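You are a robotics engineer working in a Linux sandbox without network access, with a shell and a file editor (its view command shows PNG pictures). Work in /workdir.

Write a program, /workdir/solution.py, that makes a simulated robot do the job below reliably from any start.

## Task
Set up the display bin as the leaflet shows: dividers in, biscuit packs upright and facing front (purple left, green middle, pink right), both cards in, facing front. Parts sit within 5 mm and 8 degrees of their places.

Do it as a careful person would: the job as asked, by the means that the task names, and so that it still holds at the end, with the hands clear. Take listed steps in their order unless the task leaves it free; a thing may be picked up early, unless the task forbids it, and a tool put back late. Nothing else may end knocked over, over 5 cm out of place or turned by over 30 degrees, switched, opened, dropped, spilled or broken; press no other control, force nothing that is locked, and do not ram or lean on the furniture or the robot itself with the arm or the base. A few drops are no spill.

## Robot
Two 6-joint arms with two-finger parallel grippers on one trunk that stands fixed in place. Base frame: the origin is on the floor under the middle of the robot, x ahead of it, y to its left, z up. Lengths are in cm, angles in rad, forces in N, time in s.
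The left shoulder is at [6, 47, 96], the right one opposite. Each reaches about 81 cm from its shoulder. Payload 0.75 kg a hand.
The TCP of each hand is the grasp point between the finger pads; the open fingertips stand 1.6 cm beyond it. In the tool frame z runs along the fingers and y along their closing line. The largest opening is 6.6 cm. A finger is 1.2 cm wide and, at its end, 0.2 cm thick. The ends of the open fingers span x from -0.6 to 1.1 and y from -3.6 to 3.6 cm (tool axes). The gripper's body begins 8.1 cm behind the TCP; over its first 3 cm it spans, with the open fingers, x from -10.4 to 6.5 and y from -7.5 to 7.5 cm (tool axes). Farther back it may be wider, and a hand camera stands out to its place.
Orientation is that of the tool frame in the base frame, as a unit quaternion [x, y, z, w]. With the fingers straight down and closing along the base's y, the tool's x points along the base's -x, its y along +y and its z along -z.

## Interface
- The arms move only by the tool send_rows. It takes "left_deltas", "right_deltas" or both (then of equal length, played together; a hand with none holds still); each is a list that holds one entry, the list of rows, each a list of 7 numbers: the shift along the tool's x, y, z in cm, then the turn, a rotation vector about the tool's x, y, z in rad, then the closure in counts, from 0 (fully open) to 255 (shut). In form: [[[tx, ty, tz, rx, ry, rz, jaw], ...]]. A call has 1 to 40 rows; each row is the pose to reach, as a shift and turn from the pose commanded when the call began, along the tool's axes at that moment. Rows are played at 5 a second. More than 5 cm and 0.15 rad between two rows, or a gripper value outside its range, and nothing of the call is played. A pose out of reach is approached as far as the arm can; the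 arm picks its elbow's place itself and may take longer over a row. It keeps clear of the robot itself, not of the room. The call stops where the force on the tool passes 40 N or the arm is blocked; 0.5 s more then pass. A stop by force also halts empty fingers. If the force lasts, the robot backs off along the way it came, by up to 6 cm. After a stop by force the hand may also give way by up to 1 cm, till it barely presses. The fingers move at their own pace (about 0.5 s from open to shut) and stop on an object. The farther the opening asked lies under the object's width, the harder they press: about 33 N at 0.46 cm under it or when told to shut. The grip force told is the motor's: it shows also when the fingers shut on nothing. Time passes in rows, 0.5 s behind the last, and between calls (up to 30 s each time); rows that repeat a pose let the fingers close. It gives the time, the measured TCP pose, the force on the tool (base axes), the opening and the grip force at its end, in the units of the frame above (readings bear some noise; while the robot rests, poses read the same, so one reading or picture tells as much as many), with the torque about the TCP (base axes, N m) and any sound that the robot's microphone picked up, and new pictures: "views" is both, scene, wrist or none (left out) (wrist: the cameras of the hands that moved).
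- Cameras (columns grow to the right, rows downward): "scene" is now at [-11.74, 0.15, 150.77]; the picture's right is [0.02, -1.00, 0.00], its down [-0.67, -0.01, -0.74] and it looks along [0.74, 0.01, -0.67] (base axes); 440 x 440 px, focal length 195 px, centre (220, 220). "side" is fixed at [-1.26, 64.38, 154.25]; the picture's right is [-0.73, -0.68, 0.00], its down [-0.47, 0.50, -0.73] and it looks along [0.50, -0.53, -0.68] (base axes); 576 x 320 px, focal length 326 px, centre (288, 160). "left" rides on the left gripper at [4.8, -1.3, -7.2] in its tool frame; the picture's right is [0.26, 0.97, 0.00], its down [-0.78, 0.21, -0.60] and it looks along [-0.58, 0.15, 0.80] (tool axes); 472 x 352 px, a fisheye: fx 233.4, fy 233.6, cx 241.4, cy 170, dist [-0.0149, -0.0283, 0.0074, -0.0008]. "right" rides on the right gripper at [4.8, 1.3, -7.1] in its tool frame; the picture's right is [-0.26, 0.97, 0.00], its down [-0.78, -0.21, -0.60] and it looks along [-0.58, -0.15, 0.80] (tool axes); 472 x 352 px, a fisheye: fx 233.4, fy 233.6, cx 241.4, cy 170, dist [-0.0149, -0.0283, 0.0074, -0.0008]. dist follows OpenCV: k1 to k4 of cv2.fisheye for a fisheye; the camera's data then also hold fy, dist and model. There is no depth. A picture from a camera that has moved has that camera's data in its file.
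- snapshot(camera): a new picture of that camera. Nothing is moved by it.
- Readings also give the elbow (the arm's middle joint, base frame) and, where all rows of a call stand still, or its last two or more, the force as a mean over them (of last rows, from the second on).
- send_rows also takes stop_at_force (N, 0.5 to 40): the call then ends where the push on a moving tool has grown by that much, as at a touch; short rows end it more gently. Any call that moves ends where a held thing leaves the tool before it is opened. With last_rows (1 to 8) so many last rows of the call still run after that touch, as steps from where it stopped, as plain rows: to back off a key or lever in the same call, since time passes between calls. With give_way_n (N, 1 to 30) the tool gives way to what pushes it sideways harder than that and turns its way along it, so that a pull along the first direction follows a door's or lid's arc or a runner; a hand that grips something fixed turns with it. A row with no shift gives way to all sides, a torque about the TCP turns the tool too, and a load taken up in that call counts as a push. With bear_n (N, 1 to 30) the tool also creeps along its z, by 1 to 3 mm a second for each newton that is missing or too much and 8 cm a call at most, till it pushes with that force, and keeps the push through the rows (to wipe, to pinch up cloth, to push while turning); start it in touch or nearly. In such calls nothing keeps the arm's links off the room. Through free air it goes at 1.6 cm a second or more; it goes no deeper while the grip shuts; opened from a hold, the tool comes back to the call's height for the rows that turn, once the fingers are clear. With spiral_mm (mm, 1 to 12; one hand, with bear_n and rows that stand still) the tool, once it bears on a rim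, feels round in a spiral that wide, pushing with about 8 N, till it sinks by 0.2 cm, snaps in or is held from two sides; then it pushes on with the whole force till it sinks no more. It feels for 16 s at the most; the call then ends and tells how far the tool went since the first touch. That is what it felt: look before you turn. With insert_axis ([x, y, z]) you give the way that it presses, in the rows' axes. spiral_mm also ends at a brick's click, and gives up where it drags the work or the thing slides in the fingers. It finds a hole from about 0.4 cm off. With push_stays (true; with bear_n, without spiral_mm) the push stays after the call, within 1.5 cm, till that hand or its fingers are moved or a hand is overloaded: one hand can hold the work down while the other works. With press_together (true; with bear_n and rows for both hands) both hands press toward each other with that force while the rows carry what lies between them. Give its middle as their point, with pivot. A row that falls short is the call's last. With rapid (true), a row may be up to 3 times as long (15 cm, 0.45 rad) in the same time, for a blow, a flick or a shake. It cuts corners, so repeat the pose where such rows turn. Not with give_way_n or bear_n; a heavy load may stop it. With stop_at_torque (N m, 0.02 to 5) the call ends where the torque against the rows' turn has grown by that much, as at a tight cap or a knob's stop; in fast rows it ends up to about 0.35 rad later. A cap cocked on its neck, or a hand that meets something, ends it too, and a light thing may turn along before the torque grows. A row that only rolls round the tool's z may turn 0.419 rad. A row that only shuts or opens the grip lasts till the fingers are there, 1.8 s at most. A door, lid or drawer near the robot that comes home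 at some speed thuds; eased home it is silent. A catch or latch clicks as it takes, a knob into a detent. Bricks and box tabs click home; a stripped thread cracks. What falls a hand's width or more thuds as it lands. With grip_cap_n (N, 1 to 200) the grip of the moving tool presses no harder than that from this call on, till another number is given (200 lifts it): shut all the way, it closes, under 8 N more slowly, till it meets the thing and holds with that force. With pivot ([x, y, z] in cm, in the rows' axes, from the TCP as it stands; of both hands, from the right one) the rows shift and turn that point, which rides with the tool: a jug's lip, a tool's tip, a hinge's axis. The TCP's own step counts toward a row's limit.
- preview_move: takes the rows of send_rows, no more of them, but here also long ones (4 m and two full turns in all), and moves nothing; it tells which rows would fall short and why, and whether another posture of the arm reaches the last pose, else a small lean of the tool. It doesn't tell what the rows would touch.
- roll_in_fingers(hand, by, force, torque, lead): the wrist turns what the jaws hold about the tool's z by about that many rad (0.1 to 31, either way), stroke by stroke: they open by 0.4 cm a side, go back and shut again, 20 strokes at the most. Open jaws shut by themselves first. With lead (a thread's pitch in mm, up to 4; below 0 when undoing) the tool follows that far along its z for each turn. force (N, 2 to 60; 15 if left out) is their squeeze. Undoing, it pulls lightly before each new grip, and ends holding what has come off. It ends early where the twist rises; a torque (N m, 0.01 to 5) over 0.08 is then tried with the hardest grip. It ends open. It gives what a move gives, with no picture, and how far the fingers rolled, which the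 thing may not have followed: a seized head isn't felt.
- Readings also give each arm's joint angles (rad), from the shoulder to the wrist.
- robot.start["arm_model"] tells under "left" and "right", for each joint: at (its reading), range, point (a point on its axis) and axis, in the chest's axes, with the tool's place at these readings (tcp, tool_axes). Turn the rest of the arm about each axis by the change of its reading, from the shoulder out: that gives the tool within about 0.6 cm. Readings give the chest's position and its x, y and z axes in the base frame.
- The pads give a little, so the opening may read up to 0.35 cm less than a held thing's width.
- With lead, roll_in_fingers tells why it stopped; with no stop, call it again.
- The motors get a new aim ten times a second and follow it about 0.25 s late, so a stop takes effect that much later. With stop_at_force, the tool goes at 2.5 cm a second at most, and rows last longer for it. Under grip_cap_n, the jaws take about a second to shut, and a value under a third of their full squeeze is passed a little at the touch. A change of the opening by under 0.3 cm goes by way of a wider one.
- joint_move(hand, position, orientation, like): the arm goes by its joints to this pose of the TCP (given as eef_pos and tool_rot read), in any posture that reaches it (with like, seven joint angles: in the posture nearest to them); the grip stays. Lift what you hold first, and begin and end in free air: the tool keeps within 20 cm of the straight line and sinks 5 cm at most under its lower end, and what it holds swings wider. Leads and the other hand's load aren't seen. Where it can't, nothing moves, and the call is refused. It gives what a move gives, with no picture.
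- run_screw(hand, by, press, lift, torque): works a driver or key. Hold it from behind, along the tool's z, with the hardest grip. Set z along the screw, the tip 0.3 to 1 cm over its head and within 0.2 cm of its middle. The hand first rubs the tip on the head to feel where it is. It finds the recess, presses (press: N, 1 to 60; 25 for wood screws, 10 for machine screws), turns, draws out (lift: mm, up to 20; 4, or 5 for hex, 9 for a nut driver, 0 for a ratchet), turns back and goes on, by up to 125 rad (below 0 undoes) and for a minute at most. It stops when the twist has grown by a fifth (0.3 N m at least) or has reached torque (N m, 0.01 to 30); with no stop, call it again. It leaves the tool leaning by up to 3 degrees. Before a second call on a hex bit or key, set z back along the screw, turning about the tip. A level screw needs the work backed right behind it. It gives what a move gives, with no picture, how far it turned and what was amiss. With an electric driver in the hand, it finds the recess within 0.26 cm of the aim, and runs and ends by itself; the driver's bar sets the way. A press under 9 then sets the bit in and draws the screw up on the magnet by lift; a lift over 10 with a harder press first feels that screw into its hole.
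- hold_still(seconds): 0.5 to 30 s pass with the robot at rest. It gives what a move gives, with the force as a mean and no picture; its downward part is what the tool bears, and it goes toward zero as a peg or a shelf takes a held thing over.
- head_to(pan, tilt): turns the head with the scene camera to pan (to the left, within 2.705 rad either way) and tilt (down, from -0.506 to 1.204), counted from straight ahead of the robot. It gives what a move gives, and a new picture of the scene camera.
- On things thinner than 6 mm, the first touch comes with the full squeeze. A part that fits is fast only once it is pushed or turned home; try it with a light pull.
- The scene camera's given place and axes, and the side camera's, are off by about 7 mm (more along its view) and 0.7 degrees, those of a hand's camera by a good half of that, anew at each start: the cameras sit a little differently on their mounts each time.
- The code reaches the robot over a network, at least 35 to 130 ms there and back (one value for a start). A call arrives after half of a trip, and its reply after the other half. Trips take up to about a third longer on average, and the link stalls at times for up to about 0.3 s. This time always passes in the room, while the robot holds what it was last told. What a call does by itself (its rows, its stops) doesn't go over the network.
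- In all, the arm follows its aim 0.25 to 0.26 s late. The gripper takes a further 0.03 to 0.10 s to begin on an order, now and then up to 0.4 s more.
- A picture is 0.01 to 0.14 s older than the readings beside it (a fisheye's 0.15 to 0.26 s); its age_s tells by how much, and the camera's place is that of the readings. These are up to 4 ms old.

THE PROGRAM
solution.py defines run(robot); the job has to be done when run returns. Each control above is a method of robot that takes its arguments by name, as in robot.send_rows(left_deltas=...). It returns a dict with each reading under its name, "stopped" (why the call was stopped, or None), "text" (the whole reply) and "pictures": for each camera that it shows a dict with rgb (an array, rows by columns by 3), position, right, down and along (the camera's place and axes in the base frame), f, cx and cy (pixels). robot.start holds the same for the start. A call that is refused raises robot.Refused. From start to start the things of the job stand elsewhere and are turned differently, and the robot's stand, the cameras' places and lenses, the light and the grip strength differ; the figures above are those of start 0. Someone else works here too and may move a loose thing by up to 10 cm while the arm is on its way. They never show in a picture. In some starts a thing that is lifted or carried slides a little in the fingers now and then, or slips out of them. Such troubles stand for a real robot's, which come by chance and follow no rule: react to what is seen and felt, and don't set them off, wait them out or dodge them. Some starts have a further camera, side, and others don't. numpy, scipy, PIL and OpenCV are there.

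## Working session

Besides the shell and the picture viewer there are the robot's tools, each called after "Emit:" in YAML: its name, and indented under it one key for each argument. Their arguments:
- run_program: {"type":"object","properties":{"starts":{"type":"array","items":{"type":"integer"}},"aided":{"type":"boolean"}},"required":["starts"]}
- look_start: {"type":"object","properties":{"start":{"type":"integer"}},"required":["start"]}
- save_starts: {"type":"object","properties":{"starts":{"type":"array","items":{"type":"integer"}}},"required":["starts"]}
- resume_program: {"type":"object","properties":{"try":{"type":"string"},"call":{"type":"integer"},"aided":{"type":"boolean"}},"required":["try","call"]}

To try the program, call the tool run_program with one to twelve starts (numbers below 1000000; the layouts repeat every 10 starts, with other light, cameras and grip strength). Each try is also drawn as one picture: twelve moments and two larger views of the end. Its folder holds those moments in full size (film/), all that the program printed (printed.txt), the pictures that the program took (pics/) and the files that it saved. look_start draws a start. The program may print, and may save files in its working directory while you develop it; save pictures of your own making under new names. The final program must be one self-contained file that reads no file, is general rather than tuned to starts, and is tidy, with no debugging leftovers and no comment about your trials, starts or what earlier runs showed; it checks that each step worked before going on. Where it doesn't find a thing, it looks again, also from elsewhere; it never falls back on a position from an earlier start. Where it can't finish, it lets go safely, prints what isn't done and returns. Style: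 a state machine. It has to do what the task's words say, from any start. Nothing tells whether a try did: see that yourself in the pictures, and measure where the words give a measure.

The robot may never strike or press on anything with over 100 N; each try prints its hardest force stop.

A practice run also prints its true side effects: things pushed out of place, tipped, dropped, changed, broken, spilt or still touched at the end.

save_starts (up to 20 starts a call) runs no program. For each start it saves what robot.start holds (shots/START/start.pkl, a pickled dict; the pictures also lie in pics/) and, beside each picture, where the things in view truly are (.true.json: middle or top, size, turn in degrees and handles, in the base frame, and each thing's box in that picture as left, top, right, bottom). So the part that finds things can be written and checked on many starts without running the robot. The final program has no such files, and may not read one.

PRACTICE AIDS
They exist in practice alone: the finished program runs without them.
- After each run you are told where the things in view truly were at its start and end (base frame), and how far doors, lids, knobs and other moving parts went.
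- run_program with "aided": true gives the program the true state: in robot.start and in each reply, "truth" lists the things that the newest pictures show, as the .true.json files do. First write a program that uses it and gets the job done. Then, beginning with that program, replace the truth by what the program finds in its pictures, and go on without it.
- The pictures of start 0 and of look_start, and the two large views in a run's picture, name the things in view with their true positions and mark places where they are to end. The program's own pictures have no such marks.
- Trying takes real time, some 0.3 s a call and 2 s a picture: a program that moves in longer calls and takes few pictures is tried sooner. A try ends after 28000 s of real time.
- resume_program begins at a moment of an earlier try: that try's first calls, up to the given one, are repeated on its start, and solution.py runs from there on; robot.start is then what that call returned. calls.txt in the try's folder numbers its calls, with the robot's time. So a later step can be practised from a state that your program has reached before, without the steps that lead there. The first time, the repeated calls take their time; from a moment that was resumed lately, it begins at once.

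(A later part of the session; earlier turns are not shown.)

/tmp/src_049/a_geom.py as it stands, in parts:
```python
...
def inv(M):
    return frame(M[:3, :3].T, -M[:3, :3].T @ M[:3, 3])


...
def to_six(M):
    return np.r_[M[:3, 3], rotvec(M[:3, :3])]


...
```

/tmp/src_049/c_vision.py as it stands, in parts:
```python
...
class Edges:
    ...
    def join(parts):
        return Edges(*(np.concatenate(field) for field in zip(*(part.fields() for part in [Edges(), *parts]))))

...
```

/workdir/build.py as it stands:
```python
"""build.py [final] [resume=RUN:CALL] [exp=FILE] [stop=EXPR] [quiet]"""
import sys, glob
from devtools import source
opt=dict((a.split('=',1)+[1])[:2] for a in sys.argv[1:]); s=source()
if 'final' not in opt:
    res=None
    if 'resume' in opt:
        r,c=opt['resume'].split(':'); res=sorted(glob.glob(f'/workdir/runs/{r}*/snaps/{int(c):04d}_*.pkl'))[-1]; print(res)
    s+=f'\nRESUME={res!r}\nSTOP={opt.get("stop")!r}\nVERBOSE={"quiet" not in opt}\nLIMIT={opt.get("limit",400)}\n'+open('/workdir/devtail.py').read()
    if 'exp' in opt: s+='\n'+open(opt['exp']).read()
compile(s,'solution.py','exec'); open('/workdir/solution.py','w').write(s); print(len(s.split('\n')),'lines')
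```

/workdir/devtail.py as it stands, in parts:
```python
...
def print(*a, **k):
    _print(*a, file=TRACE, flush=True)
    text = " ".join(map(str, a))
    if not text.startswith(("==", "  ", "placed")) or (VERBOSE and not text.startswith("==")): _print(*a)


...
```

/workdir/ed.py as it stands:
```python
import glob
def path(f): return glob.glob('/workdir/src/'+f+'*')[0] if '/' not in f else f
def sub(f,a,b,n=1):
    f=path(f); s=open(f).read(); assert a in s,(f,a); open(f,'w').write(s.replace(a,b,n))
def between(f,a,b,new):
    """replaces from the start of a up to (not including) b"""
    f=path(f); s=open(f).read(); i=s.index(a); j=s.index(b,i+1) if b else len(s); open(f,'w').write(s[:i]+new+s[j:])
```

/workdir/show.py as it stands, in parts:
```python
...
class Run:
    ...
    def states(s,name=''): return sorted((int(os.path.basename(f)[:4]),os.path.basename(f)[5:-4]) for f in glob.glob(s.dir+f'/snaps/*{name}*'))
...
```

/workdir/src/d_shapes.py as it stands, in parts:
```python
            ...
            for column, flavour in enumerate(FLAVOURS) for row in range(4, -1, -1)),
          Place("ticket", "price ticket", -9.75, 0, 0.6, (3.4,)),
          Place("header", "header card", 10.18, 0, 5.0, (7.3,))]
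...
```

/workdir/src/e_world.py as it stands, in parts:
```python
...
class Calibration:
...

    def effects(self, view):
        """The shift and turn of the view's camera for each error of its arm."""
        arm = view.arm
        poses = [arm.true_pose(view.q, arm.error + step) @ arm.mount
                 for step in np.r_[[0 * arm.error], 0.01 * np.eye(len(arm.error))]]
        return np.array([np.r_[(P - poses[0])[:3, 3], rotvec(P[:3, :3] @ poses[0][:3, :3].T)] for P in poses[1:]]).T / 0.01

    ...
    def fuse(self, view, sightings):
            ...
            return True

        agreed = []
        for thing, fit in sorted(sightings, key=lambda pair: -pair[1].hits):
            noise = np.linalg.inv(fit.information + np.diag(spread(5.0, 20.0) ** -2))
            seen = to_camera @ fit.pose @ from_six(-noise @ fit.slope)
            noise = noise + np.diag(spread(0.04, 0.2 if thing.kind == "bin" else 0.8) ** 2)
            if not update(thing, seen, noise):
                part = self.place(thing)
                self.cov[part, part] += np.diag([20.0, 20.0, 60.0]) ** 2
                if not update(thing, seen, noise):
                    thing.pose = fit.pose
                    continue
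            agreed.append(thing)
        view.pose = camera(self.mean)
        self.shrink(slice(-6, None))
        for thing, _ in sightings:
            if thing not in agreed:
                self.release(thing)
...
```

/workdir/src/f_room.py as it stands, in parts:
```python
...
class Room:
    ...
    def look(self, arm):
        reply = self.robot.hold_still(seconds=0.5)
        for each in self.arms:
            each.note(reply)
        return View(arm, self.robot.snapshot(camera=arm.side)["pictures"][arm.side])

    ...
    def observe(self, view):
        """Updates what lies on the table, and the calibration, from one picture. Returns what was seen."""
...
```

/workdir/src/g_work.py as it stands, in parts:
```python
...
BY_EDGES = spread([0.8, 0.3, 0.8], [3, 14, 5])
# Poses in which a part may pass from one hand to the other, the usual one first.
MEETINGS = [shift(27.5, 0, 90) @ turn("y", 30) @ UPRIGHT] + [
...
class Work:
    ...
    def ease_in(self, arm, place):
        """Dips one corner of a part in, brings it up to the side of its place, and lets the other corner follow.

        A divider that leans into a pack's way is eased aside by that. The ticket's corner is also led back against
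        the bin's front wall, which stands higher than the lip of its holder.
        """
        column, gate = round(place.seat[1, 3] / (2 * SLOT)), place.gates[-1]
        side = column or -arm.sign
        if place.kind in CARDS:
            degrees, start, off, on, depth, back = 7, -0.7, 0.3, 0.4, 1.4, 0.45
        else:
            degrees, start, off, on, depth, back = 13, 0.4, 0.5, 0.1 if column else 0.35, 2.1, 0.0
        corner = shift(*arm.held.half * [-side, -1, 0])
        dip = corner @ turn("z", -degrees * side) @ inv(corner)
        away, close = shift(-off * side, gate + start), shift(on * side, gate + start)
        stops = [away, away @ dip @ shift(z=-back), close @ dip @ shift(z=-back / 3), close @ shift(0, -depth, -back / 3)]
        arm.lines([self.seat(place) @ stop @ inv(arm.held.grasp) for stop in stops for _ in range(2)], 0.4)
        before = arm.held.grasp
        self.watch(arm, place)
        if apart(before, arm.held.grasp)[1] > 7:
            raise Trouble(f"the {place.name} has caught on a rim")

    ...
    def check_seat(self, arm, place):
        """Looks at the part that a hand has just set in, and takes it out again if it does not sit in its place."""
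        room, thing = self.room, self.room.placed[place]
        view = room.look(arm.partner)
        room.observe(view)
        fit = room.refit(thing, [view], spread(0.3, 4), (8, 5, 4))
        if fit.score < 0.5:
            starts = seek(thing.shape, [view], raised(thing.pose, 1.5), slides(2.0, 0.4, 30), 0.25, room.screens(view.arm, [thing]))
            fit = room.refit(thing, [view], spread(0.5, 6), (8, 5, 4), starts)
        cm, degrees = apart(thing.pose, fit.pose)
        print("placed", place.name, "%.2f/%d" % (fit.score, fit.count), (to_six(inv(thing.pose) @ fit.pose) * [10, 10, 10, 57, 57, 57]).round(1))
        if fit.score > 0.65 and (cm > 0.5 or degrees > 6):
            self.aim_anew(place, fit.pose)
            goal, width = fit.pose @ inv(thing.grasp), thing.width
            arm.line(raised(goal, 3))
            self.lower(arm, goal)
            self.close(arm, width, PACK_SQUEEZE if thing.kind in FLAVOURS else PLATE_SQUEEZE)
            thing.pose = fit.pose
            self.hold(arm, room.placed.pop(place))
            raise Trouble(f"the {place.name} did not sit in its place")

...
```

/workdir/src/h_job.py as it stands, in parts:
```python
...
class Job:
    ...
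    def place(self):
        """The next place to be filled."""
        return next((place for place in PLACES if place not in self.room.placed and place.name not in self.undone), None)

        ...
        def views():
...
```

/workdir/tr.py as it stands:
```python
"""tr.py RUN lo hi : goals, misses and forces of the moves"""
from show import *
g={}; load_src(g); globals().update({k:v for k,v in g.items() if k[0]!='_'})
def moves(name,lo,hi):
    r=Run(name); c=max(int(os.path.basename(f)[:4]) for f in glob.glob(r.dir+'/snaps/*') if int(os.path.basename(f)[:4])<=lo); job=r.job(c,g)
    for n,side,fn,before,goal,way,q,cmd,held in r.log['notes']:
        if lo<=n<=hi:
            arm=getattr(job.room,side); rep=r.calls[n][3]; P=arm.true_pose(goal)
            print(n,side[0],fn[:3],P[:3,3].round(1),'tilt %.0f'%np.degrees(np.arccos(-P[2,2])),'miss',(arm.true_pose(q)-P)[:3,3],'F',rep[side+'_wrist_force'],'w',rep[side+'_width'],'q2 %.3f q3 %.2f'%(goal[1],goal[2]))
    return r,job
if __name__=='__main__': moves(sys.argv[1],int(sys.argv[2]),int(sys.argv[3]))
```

```bash
cd /workdir; cat > t60.py <<'E'
from tr import *
r=Run(sys.argv[1]); lo,hi=int(sys.argv[2]),int(sys.argv[3]); out=[]
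for f in r.log['fits']:
    if f['kind']=='bin' and lo<f['n']<hi and f['count']>35:
        d=to_six(inv(f['guess'])@f['pose'])
        out.append('%d%s %.2f/%d [%.0f %.0f %.0f] x%.2f'%(f['n'],r.views[f['n']]['side'][0],f['score'],f['count'],*d[:3]*10,f['guess'][0,3]))
print(' | '.join(out))
E
python t60.py 049_start52 560 1100
```

```text
570l 0.83/140 [1 1 0] x42.23 | 573l 0.83/139 [0 0 0] x42.24 | 578l 0.83/125 [0 0 1] x42.25 | 606l 0.65/164 [0 -0 1] x42.26 | 609l 0.63/171 [-0 0 1] x42.26 | 614l 0.68/146 [4 -1 0] x42.27 | 644l 0.70/156 [4 0 -0] x42.28 | 647l 0.71/150 [3 -0 -0] x42.29 | 652l 0.69/139 [3 -0 -1] x42.30 | 682l 0.70/109 [4 -0 -0] x42.30 | 685l 0.71/109 [3 -0 -0] x42.30 | 690l 0.71/100 [3 -0 0] x42.30 | 718r 0.79/150 [4 -0 -1] x42.31 | 721r 0.80/147 [4 0 -1] x42.33 | 726r 0.81/137 [4 0 -1] x42.36 | 772r 0.79/137 [4 -0 -1] x42.37 | 775r 0.78/138 [3 -0 -1] x42.38 | 780r 0.74/130 [3 -0 -1] x42.39 | 810l 0.79/85 [2 -1 -0] x42.40 | 813l 0.77/86 [2 -1 0] x42.40 | 818l 0.80/72 [3 -1 -0] x42.39 | 846l 0.72/86 [3 -1 -0] x42.39 | 849l 0.75/87 [3 0 -0] x42.39 | 854l 0.70/76 [3 0 0] x42.39 | 886r 0.80/75 [5 -0 -1] x42.39 | 889r 0.81/74 [5 -0 -1] x42.40 | 894r 0.80/60 [4 -0 -1] x42.42 | 926r 0.88/79 [3 -1 -1] x42.42 | 929r 0.86/78 [4 -1 -1] x42.44 | 934r 0.88/68 [3 -1 -1] x42.45 | 951l 0.62/42 [6 -1 -1] x42.46 | 954l 0.30/45 [5 0 -1] x42.46 | 981l 0.67/82 [3 1 -0] x42.46 | 984l 0.67/83 [3 1 -0] x42.46 | 989l 0.60/75 [1 -0 1] x42.46 | 1019l 0.66/61 [3 1 0] x42.46 | 1024l 0.76/50 [2 -2 1] x42.46 | 1031l 0.61/57 [3 0 -0] x42.46 | 1051l 0.70/61 [2 1 0] x42.46 | 1056l 0.78/49 [2 -2 1] x42.47 | 1063l 0.61/57 [3 0 -0] x42.47 | 1083l 0.67/54 [3 1 0] x42.47 | 1088l 0.75/51 [1 -2 1] x42.47 | 1095l 0.67/52 [2 1 0] x42.47
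```

```bash
cd /workdir; cat > an16.py <<'E'
from tr import *
allrows=[]
for d in sorted(glob.glob('runs/04[89]_start*')):
    r=Run(os.path.basename(d)); st=r.states(); ins=[(c,c2) for (c,s),(c2,_) in zip(st,st[1:]) if s=='insert']
    if len(ins)<19 or len(ins)>27: continue
    F=[f for f in r.log['fits'] if f['kind']=='bin' and f['score']>.6 and f['hits']>40]
    ref=next(f['guess'] for f in F if f['n']>ins[2][0]); row=[]
    for c,c2 in ins[2:]:
        fs=[to_six(inv(ref)@f['pose'])[0]*10 for f in F if c<f['n']<=c2]
        row.append(np.median(fs) if fs else np.nan)
    print(d[5:],' '.join('%3.0f'%x if x==x else '  .' for x in row))
E
python an16.py
```

```text
048_start44  -1   1   1   0   0   1   2   3   3   2   2   1   2   3   2   .   .
048_start45   0   1   0  -0   2  -0   1   1   1   1   0   2   1   1   2   .   .
048_start46  -0   .   1   1   2   1   1   3   1   2   2   3   2   2   2   0   .
048_start47  -1  -0   1   1   0   1   1   2   1   0   1   2   2   1   1   1   .
048_start48  -0   1   1   1   2   1   2   3   2   2   3   3   3   3   3   3   .
048_start49   0   1   0   1   1  -0   1   2   1   2   0   1   1   1   0   .   .
048_start50  -0   1   1   0  -0  -0   1   2   2   2   2   3   2   2   2   1   .
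048_start51  -1  -0   0  -0   1   0   1   2   1   3   1   2   1   2   2   .   .
048_start53  -1   0   1   0   0   1   2   3   3   2   2   3   3   2   3   2   1   .   .
048_start54  -1   0  -0  -1   0  -0   2   3   2   2   2   3   2   2   2   .   1   .
048_start55   0   0  -0  -0   0  -1   0   2   1   1   0   1   1   1   1   1   .
049_start52  -1   1   2   1   2   1   5   5   6   6   4   6   7   6   6   .   5   .   6   6   .   6   5   .   .
049_start57  -1  -0   1   0   1   1   1   2   2   2   2   .   2   1   2   0   .
049_start58  -0   1   1   1   0   1   1   3   2   1   2   4   3   2   2   1   .
049_start59   1   0   0   0  -0   0   0   2   1   1   1   2   1   1   1   .   .
049_start60  -1   1   1   1   1   0   1   2   1   2   1   2   2   2   1   1   .
049_start61  -0   0   0   0  -0   0   2   2   2   2   1   2   3   3   3   2   1
049_start62  -1   1   1   0   0   0   1   1   1   1   0   2   2   1   2   .   .
049_start63  -1   2   1   0   1   0   2   3   2   2   2   3   3   2   3   .   1
049_start64  -0   .   1   1   1   1   0   .   1   1   2   1   0   .   1   1   1   1   1
049_start65  -0  -0   0  -0  -1  -0   0   0  -0   0  -0   1  -0  -0   1  -0   .
```

```bash
cd /workdir; cat > e1.py <<'E'
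from ed import *
sub('e','''    def effects(self, view):''','''    def loosen(self, thing, cm, degrees):
        """Allows that a thing may have been moved by about this much."""
        if thing in self.marks:
            self.cov[self.place(thing), self.place(thing)] += np.diag([cm, cm, degrees]) ** 2

    def effects(self, view):''')
sub('e','''                part = self.place(thing)
                self.cov[part, part] += np.diag([20.0, 20.0, 60.0]) ** 2
''','''                self.loosen(thing, 20.0, 60.0)
''')
sub('g','''        before = arm.held.grasp
''','''        self.room.calibration.loosen(self.room.bin, *NUDGED)
        before = arm.held.grasp
''')
sub('g','''        view = room.look(arm.partner)
        room.observe(view)
''','''        view = room.look(arm.partner)
        room.calibration.loosen(room.bin, *NUDGED)
        room.observe(view)
''')
sub('g','''# Poses in which a part may pass''','''# How far, in cm and degrees, the loose bin may slide while a part goes into it.
NUDGED = (0.15, 0.3)
# Poses in which a part may pass''')
sub('d','"price ticket", -9.75','"price ticket", -9.83')
E
python e1.py; python build.py quiet limit=2200
```

```text
2893 lines
```

Emit:
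run_program:
  starts: [56,64,66,68,69,70,71,72,73,74,75,76]

```text
start 56: the program ran to its end; ended at 2195 s after 1095 calls; force stops 0; side effects: none; picture: runs/051_start56/film.png
truly, at the start (base frame, cm): bin divider middle [71.3, -37.5, 77.6], turned -59.0 degrees; bin divider middle [73.9, -35.9, 77.6], turned -59.0 degrees; price ticket middle [68.6, -39.1, 77.0], turned -59.0 degrees; header card middle [76.5, -34.4, 78.2], turned -59.0 degrees; blueberry biscuit pack middle [54.0, -44.3, 75.0], turned -78.0 degrees; blueberry biscuit pack middle [44.9, 21.5, 75.0], turned -110.0 degrees; blueberry biscuit pack middle [62.3, 31.1, 75.0], turned -98.0 degrees; blueberry biscuit pack middle [39.5, -31.9, 75.0], turned -131.0 degrees; blueberry biscuit pack middle [54.8, 20.1, 75.0], turned -90.0 degrees; matcha biscuit pack middle [52.6, -33.8, 75.0], turned -87.0 degrees; matcha biscuit pack middle [52.8, 32.7, 75.0], turned -98.0 degrees; matcha biscuit pack middle [39.2, -44.3, 75.0], turned -51.0 degrees; matcha biscuit pack middle [57.0, 44.7, 75.0], turned -91.0 degrees; matcha biscuit pack middle [73.8, 34.4, 75.0], turned -97.0 degrees; strawberry biscuit pack middle [43.9, 32.3, 75.0], turned -107.0 degrees; strawberry biscuit pack middle [45.6, -19.8, 75.0], turned -75.0 degrees
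truly, at the end (base frame, cm): bin divider middle [50.9, 3.8, 77.5], turned 178.0 degrees; bin divider middle [50.5, -4.8, 77.5], turned 177.0 degrees; price ticket middle [41.0, 0.0, 77.1], turned -92.0 degrees; header card middle [61.1, -0.8, 82.7], turned -92.0 degrees; blueberry biscuit pack middle [57.7, 7.7, 77.2], turned -92.0 degrees; blueberry biscuit pack middle [54.5, 8.1, 77.2], turned -92.0 degrees; blueberry biscuit pack middle [48.1, 8.0, 77.2], turned -92.0 degrees; blueberry biscuit pack middle [44.9, 8.0, 77.2], turned -92.0 degrees; blueberry biscuit pack middle [51.3, 8.1, 77.2], turned -92.0 degrees; matcha biscuit pack middle [47.4, -0.5, 77.3], turned -92.0 degrees; matcha biscuit pack middle [53.8, -0.6, 77.3], turned -92.0 degrees; matcha biscuit pack middle [50.6, -0.4, 77.3], turned -92.0 degrees; matcha biscuit pack middle [56.9, -0.7, 77.3], turned -92.0 degrees; matcha biscuit pack middle [44.2, -0.1, 77.3], turned -92.0 degrees; strawberry biscuit pack middle [53.8, -9.0, 77.2], turned -92.0 degrees; strawberry biscuit pack middle [50.6, -9.0, 77.2], turned -92.0 degrees
purple pack 4, insert: the purple pack 4 has slid too far in the fingers
push from [73.71 34.82] -97 expect [74.48 36.55] -171
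push from [74.52 35.34] -145 expect [73.8  36.12] -169
push from [65.27 21.41] -96 expect [65.11 20.62] -66
calls 1095 pictures 183 robot time 2195.1 real 1906 cpu 242

start 64: the program ran to its end; ended at 2003 s after 1059 calls; force stops 0; side effects: none; picture: runs/051_start64/film.png
truly, at the start (base frame, cm): bin divider middle [66.1, -37.5, 77.6], turned -84.0 degrees; bin divider middle [69.1, -37.2, 77.6], turned -84.0 degrees; price ticket middle [63.0, -37.8, 77.0], turned -84.0 degrees; header card middle [72.1, -36.9, 78.2], turned -84.0 degrees; blueberry biscuit pack middle [52.4, -44.6, 75.0], turned -85.0 degrees; blueberry biscuit pack middle [39.2, 21.8, 75.0], turned -110.0 degrees; blueberry biscuit pack middle [67.2, 32.6, 75.0], turned -95.0 degrees; blueberry biscuit pack middle [33.9, -30.1, 75.0], turned -103.0 degrees; blueberry biscuit pack middle [51.6, 20.8, 75.0], turned -107.0 degrees; matcha biscuit pack middle [48.1, -32.5, 75.0], turned -99.0 degrees; matcha biscuit pack middle [55.2, 34.0, 75.0], turned -81.0 degrees; matcha biscuit pack middle [40.7, -42.3, 75.0], turned -84.0 degrees; matcha biscuit pack middle [54.3, 44.1, 75.0], turned -76.0 degrees; matcha biscuit pack middle [77.6, 35.0, 75.0], turned -115.0 degrees; strawberry biscuit pack middle [46.7, 33.0, 75.0], turned -81.0 degrees; strawberry biscuit pack middle [33.4, -13.3, 75.0], turned -99.0 degrees
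truly, at the end (base frame, cm): bin divider middle [51.0, 4.6, 77.5], turned -178.0 degrees; bin divider middle [51.3, -4.0, 77.5], turned -178.0 degrees; price ticket middle [41.5, 0.0, 77.1], turned -88.0 degrees; header card middle [61.6, 0.7, 82.7], turned -88.0 degrees; blueberry biscuit pack middle [57.4, 9.3, 77.3], turned -88.0 degrees; blueberry biscuit pack middle [47.9, 8.5, 77.2], turned -88.0 degrees; blueberry biscuit pack middle [44.7, 8.3, 77.2], turned -88.0 degrees; blueberry biscuit pack middle [54.3, 8.7, 77.2], turned -88.0 degrees; blueberry biscuit pack middle [51.1, 8.8, 77.2], turned -88.0 degrees; matcha biscuit pack middle [47.9, 0.1, 77.3], turned -88.0 degrees; matcha biscuit pack middle [54.3, 0.2, 77.3], turned -88.0 degrees; matcha biscuit pack middle [51.2, 0.1, 77.3], turned -88.0 degrees; matcha biscuit pack middle [57.5, 0.4, 77.3], turned -88.0 degrees; matcha biscuit pack middle [44.7, -0.1, 77.3], turned -88.0 degrees; strawberry biscuit pack middle [51.7, -8.1, 77.2], turned -88.0 degrees; strawberry biscuit pack middle [45.3, -8.4, 77.2], turned -88.0 degrees
purple pack 5, hand_over: the right hand was stopped on its way
push from [67.07 32.59] -94 expect [66.94 31.8 ] -65
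green pack 2, hand_over: the right hand was stopped on its way
push from [77.49 35.  ] -115 expect [78.38 36.28] -175
push from [77.62 34.84] -133 expect [79.46 36.02] 158
calls 1059 pictures 181 robot time 2003.0 real 1828 cpu 237

start 66: the program ran to its end; ended at 2006 s after 1060 calls; force stops 0; side effects: none; picture: runs/051_start66/film.png
truly, at the start (base frame, cm): bin divider middle [71.3, -37.5, 77.6], turned -59.0 degrees; bin divider middle [73.9, -36.0, 77.6], turned -59.0 degrees; price ticket middle [68.6, -39.1, 77.0], turned -59.0 degrees; header card middle [76.5, -34.4, 78.2], turned -59.0 degrees; blueberry biscuit pack middle [54.0, -44.3, 75.0], turned -78.0 degrees; blueberry biscuit pack middle [45.0, 21.5, 75.0], turned -110.0 degrees; blueberry biscuit pack middle [62.3, 31.1, 75.0], turned -98.0 degrees; blueberry biscuit pack middle [39.5, -31.9, 75.0], turned -131.0 degrees; blueberry biscuit pack middle [54.8, 20.1, 75.0], turned -90.0 degrees; matcha biscuit pack middle [52.6, -33.9, 75.0], turned -87.0 degrees; matcha biscuit pack middle [52.8, 32.7, 75.0], turned -99.0 degrees; matcha biscuit pack middle [39.2, -44.3, 75.0], turned -51.0 degrees; matcha biscuit pack middle [57.0, 44.7, 75.0], turned -91.0 degrees; matcha biscuit pack middle [73.8, 34.4, 75.0], turned -97.0 degrees; strawberry biscuit pack middle [43.9, 32.3, 75.0], turned -107.0 degrees; strawberry biscuit pack middle [45.6, -19.8, 75.0], turned -75.0 degrees
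truly, at the end (base frame, cm): bin divider middle [51.2, 4.0, 77.5], turned 178.0 degrees; bin divider middle [50.9, -4.5, 77.5], turned 178.0 degrees; price ticket middle [41.3, -0.1, 77.1], turned -92.0 degrees; header card middle [61.4, -0.5, 82.7], turned -92.0 degrees; blueberry biscuit pack middle [57.9, 8.1, 77.2], turned -92.0 degrees; blueberry biscuit pack middle [48.3, 8.2, 77.2], turned -92.0 degrees; blueberry biscuit pack middle [45.1, 8.3, 77.2], turned -92.0 degrees; blueberry biscuit pack middle [54.7, 8.2, 77.2], turned -92.0 degrees; blueberry biscuit pack middle [51.5, 8.1, 77.2], turned -92.0 degrees; matcha biscuit pack middle [47.7, -0.2, 77.3], turned -92.0 degrees; matcha biscuit pack middle [54.1, -0.3, 77.3], turned -92.0 degrees; matcha biscuit pack middle [50.9, -0.3, 77.3], turned -92.0 degrees; matcha biscuit pack middle [57.3, -0.8, 77.3], turned -92.0 degrees; matcha biscuit pack middle [44.5, -0.1, 77.3], turned -92.0 degrees; strawberry biscuit pack middle [54.2, -8.9, 77.2], turned -92.0 degrees; strawberry biscuit pack middle [51.0, -8.8, 77.2], turned -92.0 degrees
green pack 2, take_pack: the right hand was stopped
push from [73.71 34.79] -97 expect [74.48 36.52] -171
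push from [74.67 35.49] -140 expect [74.05 36.1 ] -169
push from [65.28 21.37] -96 expect [65.12 20.58] -66
header card, insert: the bin is not where it was
calls 1060 pictures 179 robot time 2006.3 real 1812 cpu 231

start 68: the program ran to its end; ended at 1866 s after 1028 calls; force stops 0; side effects: none; picture: runs/051_start68/film.png
truly, at the start (base frame, cm): bin divider middle [73.3, -34.9, 77.6], turned -109.0 degrees; bin divider middle [76.1, -35.8, 77.6], turned -109.0 degrees; price ticket middle [70.3, -33.8, 77.0], turned -109.0 degrees; header card middle [79.0, -36.8, 78.2], turned -109.0 degrees; blueberry biscuit pack middle [57.7, -44.2, 75.0], turned -152.0 degrees; blueberry biscuit pack middle [35.5, 17.1, 75.0], turned -83.0 degrees; blueberry biscuit pack middle [62.3, 32.4, 75.0], turned -92.0 degrees; blueberry biscuit pack middle [33.6, -23.4, 75.0], turned -62.0 degrees; blueberry biscuit pack middle [46.0, 20.7, 75.0], turned -70.0 degrees; matcha biscuit pack middle [47.4, -33.0, 75.0], turned -59.0 degrees; matcha biscuit pack middle [54.3, 33.2, 75.0], turned -86.0 degrees; matcha biscuit pack middle [36.6, -40.5, 75.0], turned -59.0 degrees; matcha biscuit pack middle [54.7, 48.6, 75.0], turned -113.0 degrees; matcha biscuit pack middle [76.8, 39.5, 75.0], turned -103.0 degrees; strawberry biscuit pack middle [40.9, 33.3, 75.0], turned -112.0 degrees; strawberry biscuit pack middle [45.3, -21.6, 75.0], turned -77.0 degrees
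truly, at the end (base frame, cm): bin divider middle [51.0, 4.8, 77.5], turned -178.0 degrees; bin divider middle [51.3, -3.7, 77.5], turned -178.0 degrees; price ticket middle [41.3, 0.2, 77.1], turned -88.0 degrees; header card middle [61.5, 1.0, 82.7], turned -88.0 degrees; blueberry biscuit pack middle [54.2, 9.4, 77.2], turned -88.0 degrees; blueberry biscuit pack middle [44.6, 8.7, 77.2], turned -88.0 degrees; blueberry biscuit pack middle [51.0, 8.9, 77.2], turned -88.0 degrees; blueberry biscuit pack middle [57.4, 9.5, 77.2], turned -88.0 degrees; blueberry biscuit pack middle [47.8, 8.8, 77.2], turned -88.0 degrees; matcha biscuit pack middle [51.4, 0.5, 77.2], turned -88.0 degrees; matcha biscuit pack middle [54.4, 0.4, 77.3], turned -88.0 degrees; matcha biscuit pack middle [47.8, 0.6, 77.3], turned -88.0 degrees; matcha biscuit pack middle [57.5, 0.7, 77.3], turned -88.0 degrees; matcha biscuit pack middle [44.6, 0.1, 77.3], turned -88.0 degrees; strawberry biscuit pack middle [54.9, -7.8, 77.2], turned -88.0 degrees; strawberry biscuit pack middle [51.7, -7.9, 77.2], turned -88.0 degrees
purple pack 4, take_pack: the right fingers shut to 0.00 cm, not to 5.80
purple pack 4, take_pack: a pack is not where it was
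push from [77.19 39.26] -103 expect [77.22 37.08] -35
green pack 1, put_down: the left hand was stopped on its way
green pack 1, hand_over: the left hand was stopped on its way
push from [64.33 21.49] -97 expect [63.98 21.61] -81
calls 1028 pictures 177 robot time 1865.5 real 1721 cpu 226

start 69: the program ran to its end; ended at 1939 s after 993 calls; force stops 0; side effects: none; picture: runs/051_start69/film.png
truly, at the start (base frame, cm): bin divider middle [67.0, -41.1, 77.6], turned -75.0 degrees; bin divider middle [69.9, -40.3, 77.6], turned -75.0 degrees; price ticket middle [63.9, -41.9, 77.0], turned -75.0 degrees; header card middle [72.8, -39.5, 78.2], turned -75.0 degrees; blueberry biscuit pack middle [54.8, -52.7, 75.0], turned -84.0 degrees; blueberry biscuit pack middle [37.1, 17.1, 75.0], turned -47.0 degrees; blueberry biscuit pack middle [67.3, 27.6, 75.0], turned -48.0 degrees; blueberry biscuit pack middle [35.1, -27.5, 75.0], turned -75.0 degrees; blueberry biscuit pack middle [56.0, 16.0, 75.0], turned -94.0 degrees; matcha biscuit pack middle [54.6, -38.3, 75.0], turned -67.0 degrees; matcha biscuit pack middle [57.6, 26.9, 75.0], turned -87.0 degrees; matcha biscuit pack middle [32.3, -47.0, 75.0], turned -47.0 degrees; matcha biscuit pack middle [53.2, 38.6, 75.0], turned -108.0 degrees; matcha biscuit pack middle [66.4, 43.9, 75.0], turned -80.0 degrees; strawberry biscuit pack middle [34.6, 28.3, 75.0], turned -74.0 degrees; strawberry biscuit pack middle [35.5, -14.7, 75.0], turned -119.0 degrees
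truly, at the end (base frame, cm): bin divider middle [50.2, 0.0, 77.5], turned -178.0 degrees; bin divider middle [50.6, -8.6, 77.5], turned -178.0 degrees; price ticket middle [40.7, -4.7, 77.1], turned -88.0 degrees; header card middle [60.8, -4.1, 82.7], turned -88.0 degrees; blueberry biscuit pack middle [47.1, 4.1, 77.2], turned -88.0 degrees; blueberry biscuit pack middle [43.9, 3.7, 77.2], turned -88.0 degrees; blueberry biscuit pack middle [56.6, 4.3, 77.3], turned -88.0 degrees; blueberry biscuit pack middle [50.3, 4.0, 77.2], turned -88.0 degrees; blueberry biscuit pack middle [53.5, 4.2, 77.2], turned -88.0 degrees; matcha biscuit pack middle [47.1, -4.7, 77.3], turned -88.0 degrees; matcha biscuit pack middle [56.7, -4.2, 77.3], turned -88.0 degrees; matcha biscuit pack middle [50.3, -4.7, 77.3], turned -88.0 degrees; matcha biscuit pack middle [53.5, -4.6, 77.3], turned -88.0 degrees; matcha biscuit pack middle [43.9, -4.6, 77.3], turned -88.0 degrees; strawberry biscuit pack middle [54.2, -12.8, 77.2], turned -88.0 degrees; strawberry biscuit pack middle [44.6, -13.3, 77.2], turned -88.0 degrees
push from [66.86 43.58] -81 expect [66.83 43.17] -66
push from [65.62 14.88] -106 expect [64.24 14.99] -44
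calls 993 pictures 171 robot time 1939.3 real 1766 cpu 229

start 70: the program ran to its end; ended at 1985 s after 1053 calls; force stops 0; side effects: none; picture: runs/051_start70/film.png
truly, at the start (base frame, cm): bin divider middle [72.4, -35.4, 77.6], turned -90.0 degrees; bin divider middle [75.4, -35.4, 77.6], turned -90.0 degrees; price ticket middle [69.2, -35.5, 77.0], turned -90.0 degrees; header card middle [78.4, -35.4, 78.2], turned -90.0 degrees; blueberry biscuit pack middle [59.7, -44.3, 75.0], turned -117.0 degrees; blueberry biscuit pack middle [41.5, 21.9, 75.0], turned -100.0 degrees; blueberry biscuit pack middle [63.7, 31.8, 75.0], turned -56.0 degrees; blueberry biscuit pack middle [33.4, -33.4, 75.0], turned -134.0 degrees; blueberry biscuit pack middle [54.2, 20.1, 75.0], turned -110.0 degrees; matcha biscuit pack middle [46.8, -32.9, 75.0], turned -99.0 degrees; matcha biscuit pack middle [52.2, 31.8, 75.0], turned -94.0 degrees; matcha biscuit pack middle [48.6, -47.6, 75.0], turned -101.0 degrees; matcha biscuit pack middle [52.5, 48.5, 75.0], turned -94.0 degrees; matcha biscuit pack middle [77.4, 39.0, 75.0], turned -92.0 degrees; strawberry biscuit pack middle [42.9, 32.2, 75.0], turned -93.0 degrees; strawberry biscuit pack middle [41.6, -19.9, 75.0], turned -70.0 degrees
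truly, at the end (base frame, cm): bin divider middle [50.7, 5.2, 77.5], turned -177.0 degrees; bin divider middle [51.1, -3.4, 77.5], turned -177.0 degrees; price ticket middle [41.2, 0.5, 77.1], turned -87.0 degrees; header card middle [61.3, 1.3, 82.7], turned -87.0 degrees; blueberry biscuit pack middle [57.1, 9.7, 77.2], turned -87.0 degrees; blueberry biscuit pack middle [47.6, 9.1, 77.2], turned -87.0 degrees; blueberry biscuit pack middle [53.9, 9.6, 77.2], turned -87.0 degrees; blueberry biscuit pack middle [44.4, 8.8, 77.2], turned -87.0 degrees; blueberry biscuit pack middle [50.7, 9.4, 77.2], turned -87.0 degrees; matcha biscuit pack middle [50.8, 1.1, 77.3], turned -87.0 degrees; matcha biscuit pack middle [57.2, 0.9, 77.3], turned -87.0 degrees; matcha biscuit pack middle [54.0, 0.8, 77.3], turned -87.0 degrees; matcha biscuit pack middle [47.6, 0.8, 77.3], turned -87.0 degrees; matcha biscuit pack middle [44.6, 0.6, 77.3], turned -87.0 degrees; strawberry biscuit pack middle [54.8, -7.4, 77.2], turned -87.0 degrees; strawberry biscuit pack middle [51.6, -7.6, 77.2], turned -87.0 degrees
green pack 5, take_pack: the left hand was stopped
push from [77.78 38.12] -93 expect [78.43 39.91] -167
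push from [78.42 38.56] -145 expect [79.11 39.17] -172
push from [64.89 19.49] -105 expect [64.61 18.74] -76
calls 1053 pictures 178 robot time 1984.5 real 1833 cpu 232

start 71: the program ran to its end; ended at 1942 s after 1025 calls; force stops 0; side effects: none; picture: runs/051_start71/film.png
truly, at the start (base frame, cm): bin divider middle [67.9, -32.4, 77.6], turned -123.0 degrees; bin divider middle [70.4, -34.1, 77.6], turned -123.0 degrees; price ticket middle [65.2, -30.7, 77.0], turned -123.0 degrees; header card middle [72.9, -35.7, 78.2], turned -123.0 degrees; blueberry biscuit pack middle [55.1, -47.0, 75.0], turned -82.0 degrees; blueberry biscuit pack middle [34.3, 18.8, 75.0], turned -81.0 degrees; blueberry biscuit pack middle [71.6, 33.0, 75.0], turned -87.0 degrees; blueberry biscuit pack middle [45.0, -34.0, 75.0], turned -91.0 degrees; blueberry biscuit pack middle [47.4, 20.5, 75.0], turned -112.0 degrees; matcha biscuit pack middle [52.6, -35.3, 75.0], turned -89.0 degrees; matcha biscuit pack middle [54.2, 33.6, 75.0], turned -107.0 degrees; matcha biscuit pack middle [36.6, -45.2, 75.0], turned -77.0 degrees; matcha biscuit pack middle [52.5, 45.2, 75.0], turned -88.0 degrees; matcha biscuit pack middle [62.2, 46.1, 75.0], turned -97.0 degrees; strawberry biscuit pack middle [37.1, 31.9, 75.0], turned -68.0 degrees; strawberry biscuit pack middle [33.7, -16.0, 75.0], turned -52.0 degrees
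truly, at the end (base frame, cm): bin divider middle [49.3, 5.0, 77.5], turned -178.0 degrees; bin divider middle [49.7, -3.5, 77.5], turned -178.0 degrees; price ticket middle [39.8, 0.4, 77.1], turned -88.0 degrees; header card middle [59.8, 1.2, 82.7], turned -88.0 degrees; blueberry biscuit pack middle [52.5, 9.6, 77.3], turned -88.0 degrees; blueberry biscuit pack middle [46.1, 8.9, 77.2], turned -88.0 degrees; blueberry biscuit pack middle [42.9, 8.9, 77.2], turned -88.0 degrees; blueberry biscuit pack middle [55.6, 9.5, 77.3], turned -88.0 degrees; blueberry biscuit pack middle [49.3, 9.1, 77.2], turned -88.0 degrees; matcha biscuit pack middle [46.2, 0.6, 77.3], turned -88.0 degrees; matcha biscuit pack middle [49.4, 0.6, 77.3], turned -88.0 degrees; matcha biscuit pack middle [43.0, 0.7, 77.3], turned -88.0 degrees; matcha biscuit pack middle [52.6, 0.7, 77.3], turned -88.0 degrees; matcha biscuit pack middle [55.8, 0.9, 77.3], turned -88.0 degrees; strawberry biscuit pack middle [46.9, -8.0, 77.2], turned -88.0 degrees; strawberry biscuit pack middle [50.1, -7.8, 77.2], turned -88.0 degrees
push from [71.74 33.  ] -87 expect [71.39 34.52] -28
pink pack 4, insert: the right hand was stopped on its way
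push from [64.67 19.57] -115 expect [64.27 18.07] -55
calls 1025 pictures 173 robot time 1941.5 real 1786 cpu 207

start 72: the program ran to its end; ended at 2826 s after 1443 calls; force stops 0; side effects: none; picture: runs/051_start72/film.png
truly, at the start (base frame, cm): bin divider middle [74.1, -34.7, 77.6], turned -62.0 degrees; bin divider middle [76.8, -33.3, 77.6], turned -62.0 degrees; price ticket middle [71.3, -36.1, 77.0], turned -62.0 degrees; header card middle [79.5, -31.9, 78.2], turned -62.0 degrees; blueberry biscuit pack middle [55.3, -44.6, 75.0], turned -111.0 degrees; blueberry biscuit pack middle [37.5, 21.7, 75.0], turned -108.0 degrees; blueberry biscuit pack middle [70.6, 33.8, 75.0], turned -66.0 degrees; blueberry biscuit pack middle [44.5, -31.9, 75.0], turned -126.0 degrees; blueberry biscuit pack middle [54.1, 21.6, 75.0], turned -116.0 degrees; matcha biscuit pack middle [54.1, -32.3, 75.0], turned -86.0 degrees; matcha biscuit pack middle [53.1, 32.3, 75.0], turned -8.0 degrees; matcha biscuit pack middle [45.4, -47.0, 75.0], turned -69.0 degrees; matcha biscuit pack middle [53.4, 48.6, 75.0], turned -85.0 degrees; matcha biscuit pack middle [62.5, 49.3, 75.0], turned -83.0 degrees; strawberry biscuit pack middle [43.9, 31.8, 75.0], turned -84.0 degrees; strawberry biscuit pack middle [45.7, -20.1, 75.0], turned -98.0 degrees
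truly, at the end (base frame, cm): bin divider middle [49.8, 5.0, 77.5], turned -178.0 degrees; bin divider middle [50.1, -3.7, 77.5], turned -178.0 degrees; price ticket middle [40.3, 0.4, 77.1], turned -88.0 degrees; header card middle [60.4, 1.0, 82.7], turned -88.0 degrees; blueberry biscuit pack middle [56.3, 9.5, 77.2], turned -88.0 degrees; blueberry biscuit pack middle [49.9, 9.0, 77.2], turned -88.0 degrees; blueberry biscuit pack middle [43.5, 8.7, 77.2], turned -88.0 degrees; blueberry biscuit pack middle [46.7, 8.9, 77.2], turned -88.0 degrees; blueberry biscuit pack middle [53.1, 9.6, 77.2], turned -88.0 degrees; matcha biscuit pack middle [43.6, 0.5, 77.3], turned -88.0 degrees; matcha biscuit pack middle [49.9, 0.4, 77.3], turned -88.0 degrees; matcha biscuit pack middle [46.7, 0.6, 77.3], turned -88.0 degrees; matcha biscuit pack middle [56.3, 0.7, 77.3], turned -88.0 degrees; matcha biscuit pack middle [53.1, 0.7, 77.3], turned -88.0 degrees; strawberry biscuit pack middle [53.7, -7.7, 77.2], turned -88.0 degrees; strawberry biscuit pack middle [47.3, -7.9, 77.2], turned -88.0 degrees
purple pack 4, insert: the purple pack 4 has slid too far in the fingers
purple pack 3, take_pack: the left fingers shut to 0.00 cm, not to 5.80
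purple pack 3, take_pack: a pack is not where it was
push from [71.12 33.13] -66 expect [71.2  32.73] -52
calls 1443 pictures 219 robot time 2825.6 real 2302 cpu 274

start 73: the program ran to its end; ended at 2111 s after 1120 calls; force stops 0; side effects: none; picture: runs/051_start73/film.png
truly, at the start (base frame, cm): bin divider middle [65.7, -35.1, 77.6], turned -104.0 degrees; bin divider middle [68.6, -35.8, 77.6], turned -104.0 degrees; price ticket middle [62.6, -34.3, 77.0], turned -104.0 degrees; header card middle [71.6, -36.5, 78.2], turned -104.0 degrees; blueberry biscuit pack middle [54.8, -45.8, 75.0], turned -89.0 degrees; blueberry biscuit pack middle [31.1, 15.7, 75.0], turned -81.0 degrees; blueberry biscuit pack middle [74.1, 31.6, 75.0], turned -93.0 degrees; blueberry biscuit pack middle [38.5, -31.9, 75.0], turned -97.0 degrees; blueberry biscuit pack middle [55.4, 20.8, 75.0], turned -108.0 degrees; matcha biscuit pack middle [52.4, -32.7, 75.0], turned -69.0 degrees; matcha biscuit pack middle [55.2, 31.2, 75.0], turned -78.0 degrees; matcha biscuit pack middle [45.1, -44.3, 75.0], turned -86.0 degrees; matcha biscuit pack middle [53.3, 46.3, 75.0], turned -94.0 degrees; matcha biscuit pack middle [61.9, 42.2, 75.0], turned -93.0 degrees; strawberry biscuit pack middle [42.4, 25.3, 75.0], turned -2.0 degrees; strawberry biscuit pack middle [41.2, -21.2, 75.0], turned -117.0 degrees
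truly, at the end (base frame, cm): bin divider middle [51.1, 4.7, 77.5], turned -177.0 degrees; bin divider middle [51.5, -3.9, 77.5], turned -177.0 degrees; price ticket middle [41.6, 0.1, 77.1], turned -87.0 degrees; header card middle [61.3, 0.9, 82.7], turned -87.0 degrees; blueberry biscuit pack middle [57.5, 9.3, 77.2], turned -87.0 degrees; blueberry biscuit pack middle [47.9, 8.7, 77.2], turned -87.0 degrees; blueberry biscuit pack middle [44.7, 8.4, 77.2], turned -87.0 degrees; blueberry biscuit pack middle [54.3, 9.2, 77.2], turned -87.0 degrees; blueberry biscuit pack middle [51.1, 8.8, 77.2], turned -87.0 degrees; matcha biscuit pack middle [48.0, 0.3, 77.3], turned -87.0 degrees; matcha biscuit pack middle [54.4, 0.4, 77.3], turned -87.0 degrees; matcha biscuit pack middle [44.8, 0.2, 77.3], turned -87.0 degrees; matcha biscuit pack middle [51.2, 0.3, 77.3], turned -87.0 degrees; matcha biscuit pack middle [57.6, 0.6, 77.3], turned -87.0 degrees; strawberry biscuit pack middle [58.3, -7.9, 77.2], turned -87.0 degrees; strawberry biscuit pack middle [51.9, -8.0, 77.2], turned -87.0 degrees
purple pack 5, take_pack: a pack is not where it was
push from [73.7 31.1] -94 expect [73.86 29.55] -34
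push from [74.11 29.6 ] -49 expect [73.54 29.17] -18
pink pack 2, hand_over: the left hand has lost its hold, the fingers stand at 3.96 cm
push from [ 61.8 -20.3] -75 expect [ 62.04 -22.08] -130
push from [18.51 -0.67] -85 expect [17.41  1.64] -4
price ticket, insert: the price ticket has slid too far in the fingers
calls 1120 pictures 192 robot time 2110.5 real 2010 cpu 276

start 74: the program ran to its end; ended at 1894 s after 1035 calls; force stops 0; side effects: none; picture: runs/051_start74/film.png
truly, at the start (base frame, cm): bin divider middle [66.1, -37.5, 77.6], turned -84.0 degrees; bin divider middle [69.1, -37.2, 77.6], turned -84.0 degrees; price ticket middle [63.0, -37.8, 77.0], turned -84.0 degrees; header card middle [72.1, -36.9, 78.2], turned -84.0 degrees; blueberry biscuit pack middle [52.4, -44.6, 75.0], turned -85.0 degrees; blueberry biscuit pack middle [39.2, 21.8, 75.0], turned -110.0 degrees; blueberry biscuit pack middle [67.2, 32.6, 75.0], turned -95.0 degrees; blueberry biscuit pack middle [33.9, -30.1, 75.0], turned -103.0 degrees; blueberry biscuit pack middle [51.6, 20.8, 75.0], turned -107.0 degrees; matcha biscuit pack middle [48.1, -32.5, 75.0], turned -99.0 degrees; matcha biscuit pack middle [55.2, 34.0, 75.0], turned -81.0 degrees; matcha biscuit pack middle [40.7, -42.3, 75.0], turned -84.0 degrees; matcha biscuit pack middle [54.3, 44.1, 75.0], turned -76.0 degrees; matcha biscuit pack middle [77.6, 35.0, 75.0], turned -115.0 degrees; strawberry biscuit pack middle [46.7, 33.0, 75.0], turned -81.0 degrees; strawberry biscuit pack middle [33.4, -13.3, 75.0], turned -99.0 degrees
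truly, at the end (base frame, cm): bin divider middle [50.5, 4.9, 77.5], turned -177.0 degrees; bin divider middle [50.9, -3.7, 77.5], turned -178.0 degrees; price ticket middle [40.9, 0.1, 77.1], turned -88.0 degrees; header card middle [61.1, 1.0, 82.7], turned -88.0 degrees; blueberry biscuit pack middle [56.8, 9.2, 77.3], turned -87.0 degrees; blueberry biscuit pack middle [47.4, 8.9, 77.2], turned -88.0 degrees; blueberry biscuit pack middle [44.2, 8.5, 77.2], turned -88.0 degrees; blueberry biscuit pack middle [53.8, 9.2, 77.2], turned -88.0 degrees; blueberry biscuit pack middle [50.6, 9.1, 77.2], turned -88.0 degrees; matcha biscuit pack middle [47.4, 0.5, 77.3], turned -88.0 degrees; matcha biscuit pack middle [57.0, 0.6, 77.3], turned -88.0 degrees; matcha biscuit pack middle [50.6, 0.5, 77.3], turned -88.0 degrees; matcha biscuit pack middle [53.9, 0.5, 77.3], turned -88.0 degrees; matcha biscuit pack middle [44.2, 0.3, 77.3], turned -88.0 degrees; strawberry biscuit pack middle [54.5, -7.7, 77.2], turned -88.0 degrees; strawberry biscuit pack middle [44.9, -8.2, 77.2], turned -88.0 degrees
purple pack 5, take_pack: the right fingers shut to 0.00 cm, not to 5.80
purple pack 5, take_pack: a pack is not where it was
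push from [67.01 32.54] -94 expect [66.88 31.75] -65
push from [77.43 34.97] -115 expect [78.32 36.25] -175
calls 1035 pictures 178 robot time 1894.0 real 1736 cpu 227

start 75: the program ran to its end; ended at 1852 s after 992 calls; force stops 0; side effects: none; picture: runs/051_start75/film.png
truly, at the start (base frame, cm): bin divider middle [65.7, -36.3, 77.6], turned -98.0 degrees; bin divider middle [68.7, -36.7, 77.6], turned -98.0 degrees; price ticket middle [62.6, -35.9, 77.0], turned -98.0 degrees; header card middle [71.7, -37.1, 78.2], turned -98.0 degrees; blueberry biscuit pack middle [66.0, -53.1, 75.0], turned 118.0 degrees; blueberry biscuit pack middle [35.5, 9.8, 75.0], turned -62.0 degrees; blueberry biscuit pack middle [63.5, 28.0, 75.0], turned -92.0 degrees; blueberry biscuit pack middle [32.7, -31.2, 75.0], turned -129.0 degrees; blueberry biscuit pack middle [45.7, 15.6, 75.0], turned -75.0 degrees; matcha biscuit pack middle [51.7, -36.8, 75.0], turned -76.0 degrees; matcha biscuit pack middle [55.5, 21.0, 75.0], turned -94.0 degrees; matcha biscuit pack middle [53.3, -53.9, 75.0], turned -56.0 degrees; matcha biscuit pack middle [52.4, 34.7, 75.0], turned -81.0 degrees; matcha biscuit pack middle [64.6, 41.6, 75.0], turned -96.0 degrees; strawberry biscuit pack middle [43.3, 28.7, 75.0], turned -92.0 degrees; strawberry biscuit pack middle [45.6, -25.3, 75.0], turned -90.0 degrees
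truly, at the end (base frame, cm): bin divider middle [50.3, 0.1, 77.5], turned -178.0 degrees; bin divider middle [50.7, -8.5, 77.5], turned -178.0 degrees; price ticket middle [40.7, -4.6, 77.1], turned -88.0 degrees; header card middle [60.9, -3.8, 82.7], turned -88.0 degrees; blueberry biscuit pack middle [47.2, 4.1, 77.2], turned -88.0 degrees; blueberry biscuit pack middle [50.4, 4.3, 77.2], turned -88.0 degrees; blueberry biscuit pack middle [56.5, 4.7, 77.3], turned -88.0 degrees; blueberry biscuit pack middle [44.0, 4.0, 77.2], turned -88.0 degrees; blueberry biscuit pack middle [53.3, 4.4, 77.3], turned -88.0 degrees; matcha biscuit pack middle [44.1, -4.7, 77.3], turned -88.0 degrees; matcha biscuit pack middle [56.8, -4.0, 77.3], turned -88.0 degrees; matcha biscuit pack middle [47.2, -4.1, 77.3], turned -88.0 degrees; matcha biscuit pack middle [50.4, -4.3, 77.3], turned -88.0 degrees; matcha biscuit pack middle [53.6, -4.3, 77.3], turned -88.0 degrees; strawberry biscuit pack middle [57.3, -12.6, 77.3], turned -88.0 degrees; strawberry biscuit pack middle [47.9, -12.8, 77.2], turned -88.0 degrees
push from [66.02 15.41] -105 expect [64.64 15.51] -43
calls 992 pictures 171 robot time 1851.9 real 1741 cpu 226

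start 76: the program ran to its end; ended at 2052 s after 1060 calls; force stops 0; side effects: none; picture: runs/051_start76/film.png
truly, at the start (base frame, cm): bin divider middle [71.3, -37.5, 77.6], turned -59.0 degrees; bin divider middle [73.9, -36.0, 77.6], turned -59.0 degrees; price ticket middle [68.6, -39.1, 77.0], turned -59.0 degrees; header card middle [76.5, -34.4, 78.2], turned -59.0 degrees; blueberry biscuit pack middle [54.0, -44.3, 75.0], turned -78.0 degrees; blueberry biscuit pack middle [45.0, 21.5, 75.0], turned -110.0 degrees; blueberry biscuit pack middle [62.3, 31.1, 75.0], turned -98.0 degrees; blueberry biscuit pack middle [39.5, -31.9, 75.0], turned -131.0 degrees; blueberry biscuit pack middle [54.8, 20.1, 75.0], turned -90.0 degrees; matcha biscuit pack middle [52.6, -33.9, 75.0], turned -87.0 degrees; matcha biscuit pack middle [52.8, 32.7, 75.0], turned -99.0 degrees; matcha biscuit pack middle [39.2, -44.3, 75.0], turned -51.0 degrees; matcha biscuit pack middle [57.0, 44.7, 75.0], turned -91.0 degrees; matcha biscuit pack middle [73.8, 34.4, 75.0], turned -97.0 degrees; strawberry biscuit pack middle [43.9, 32.3, 75.0], turned -107.0 degrees; strawberry biscuit pack middle [45.6, -19.8, 75.0], turned -75.0 degrees
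truly, at the end (base frame, cm): bin divider middle [51.3, 4.1, 77.5], turned 178.0 degrees; bin divider middle [50.9, -4.6, 77.5], turned 178.0 degrees; price ticket middle [41.4, 0.2, 77.1], turned -92.0 degrees; header card middle [61.5, -0.6, 82.7], turned -92.0 degrees; blueberry biscuit pack middle [58.1, 8.2, 77.2], turned -92.0 degrees; blueberry biscuit pack middle [48.4, 8.2, 77.2], turned -92.0 degrees; blueberry biscuit pack middle [45.3, 8.4, 77.2], turned -92.0 degrees; blueberry biscuit pack middle [54.9, 8.2, 77.2], turned -92.0 degrees; blueberry biscuit pack middle [51.6, 8.2, 77.2], turned -92.0 degrees; matcha biscuit pack middle [47.8, -0.2, 77.3], turned -92.0 degrees; matcha biscuit pack middle [54.2, -0.5, 77.3], turned -92.0 degrees; matcha biscuit pack middle [51.0, -0.2, 77.3], turned -92.0 degrees; matcha biscuit pack middle [57.4, -0.8, 77.3], turned -92.0 degrees; matcha biscuit pack middle [44.6, 0.1, 77.3], turned -92.0 degrees; strawberry biscuit pack middle [54.2, -8.8, 77.2], turned -92.0 degrees; strawberry biscuit pack middle [51.0, -8.9, 77.2], turned -92.0 degrees
push from [73.75 34.83] -97 expect [74.52 36.57] -171
push from [65.33 21.4 ] -96 expect [65.49 22.19] -67
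calls 1060 pictures 182 robot time 2051.5 real 1831 cpu 239
```

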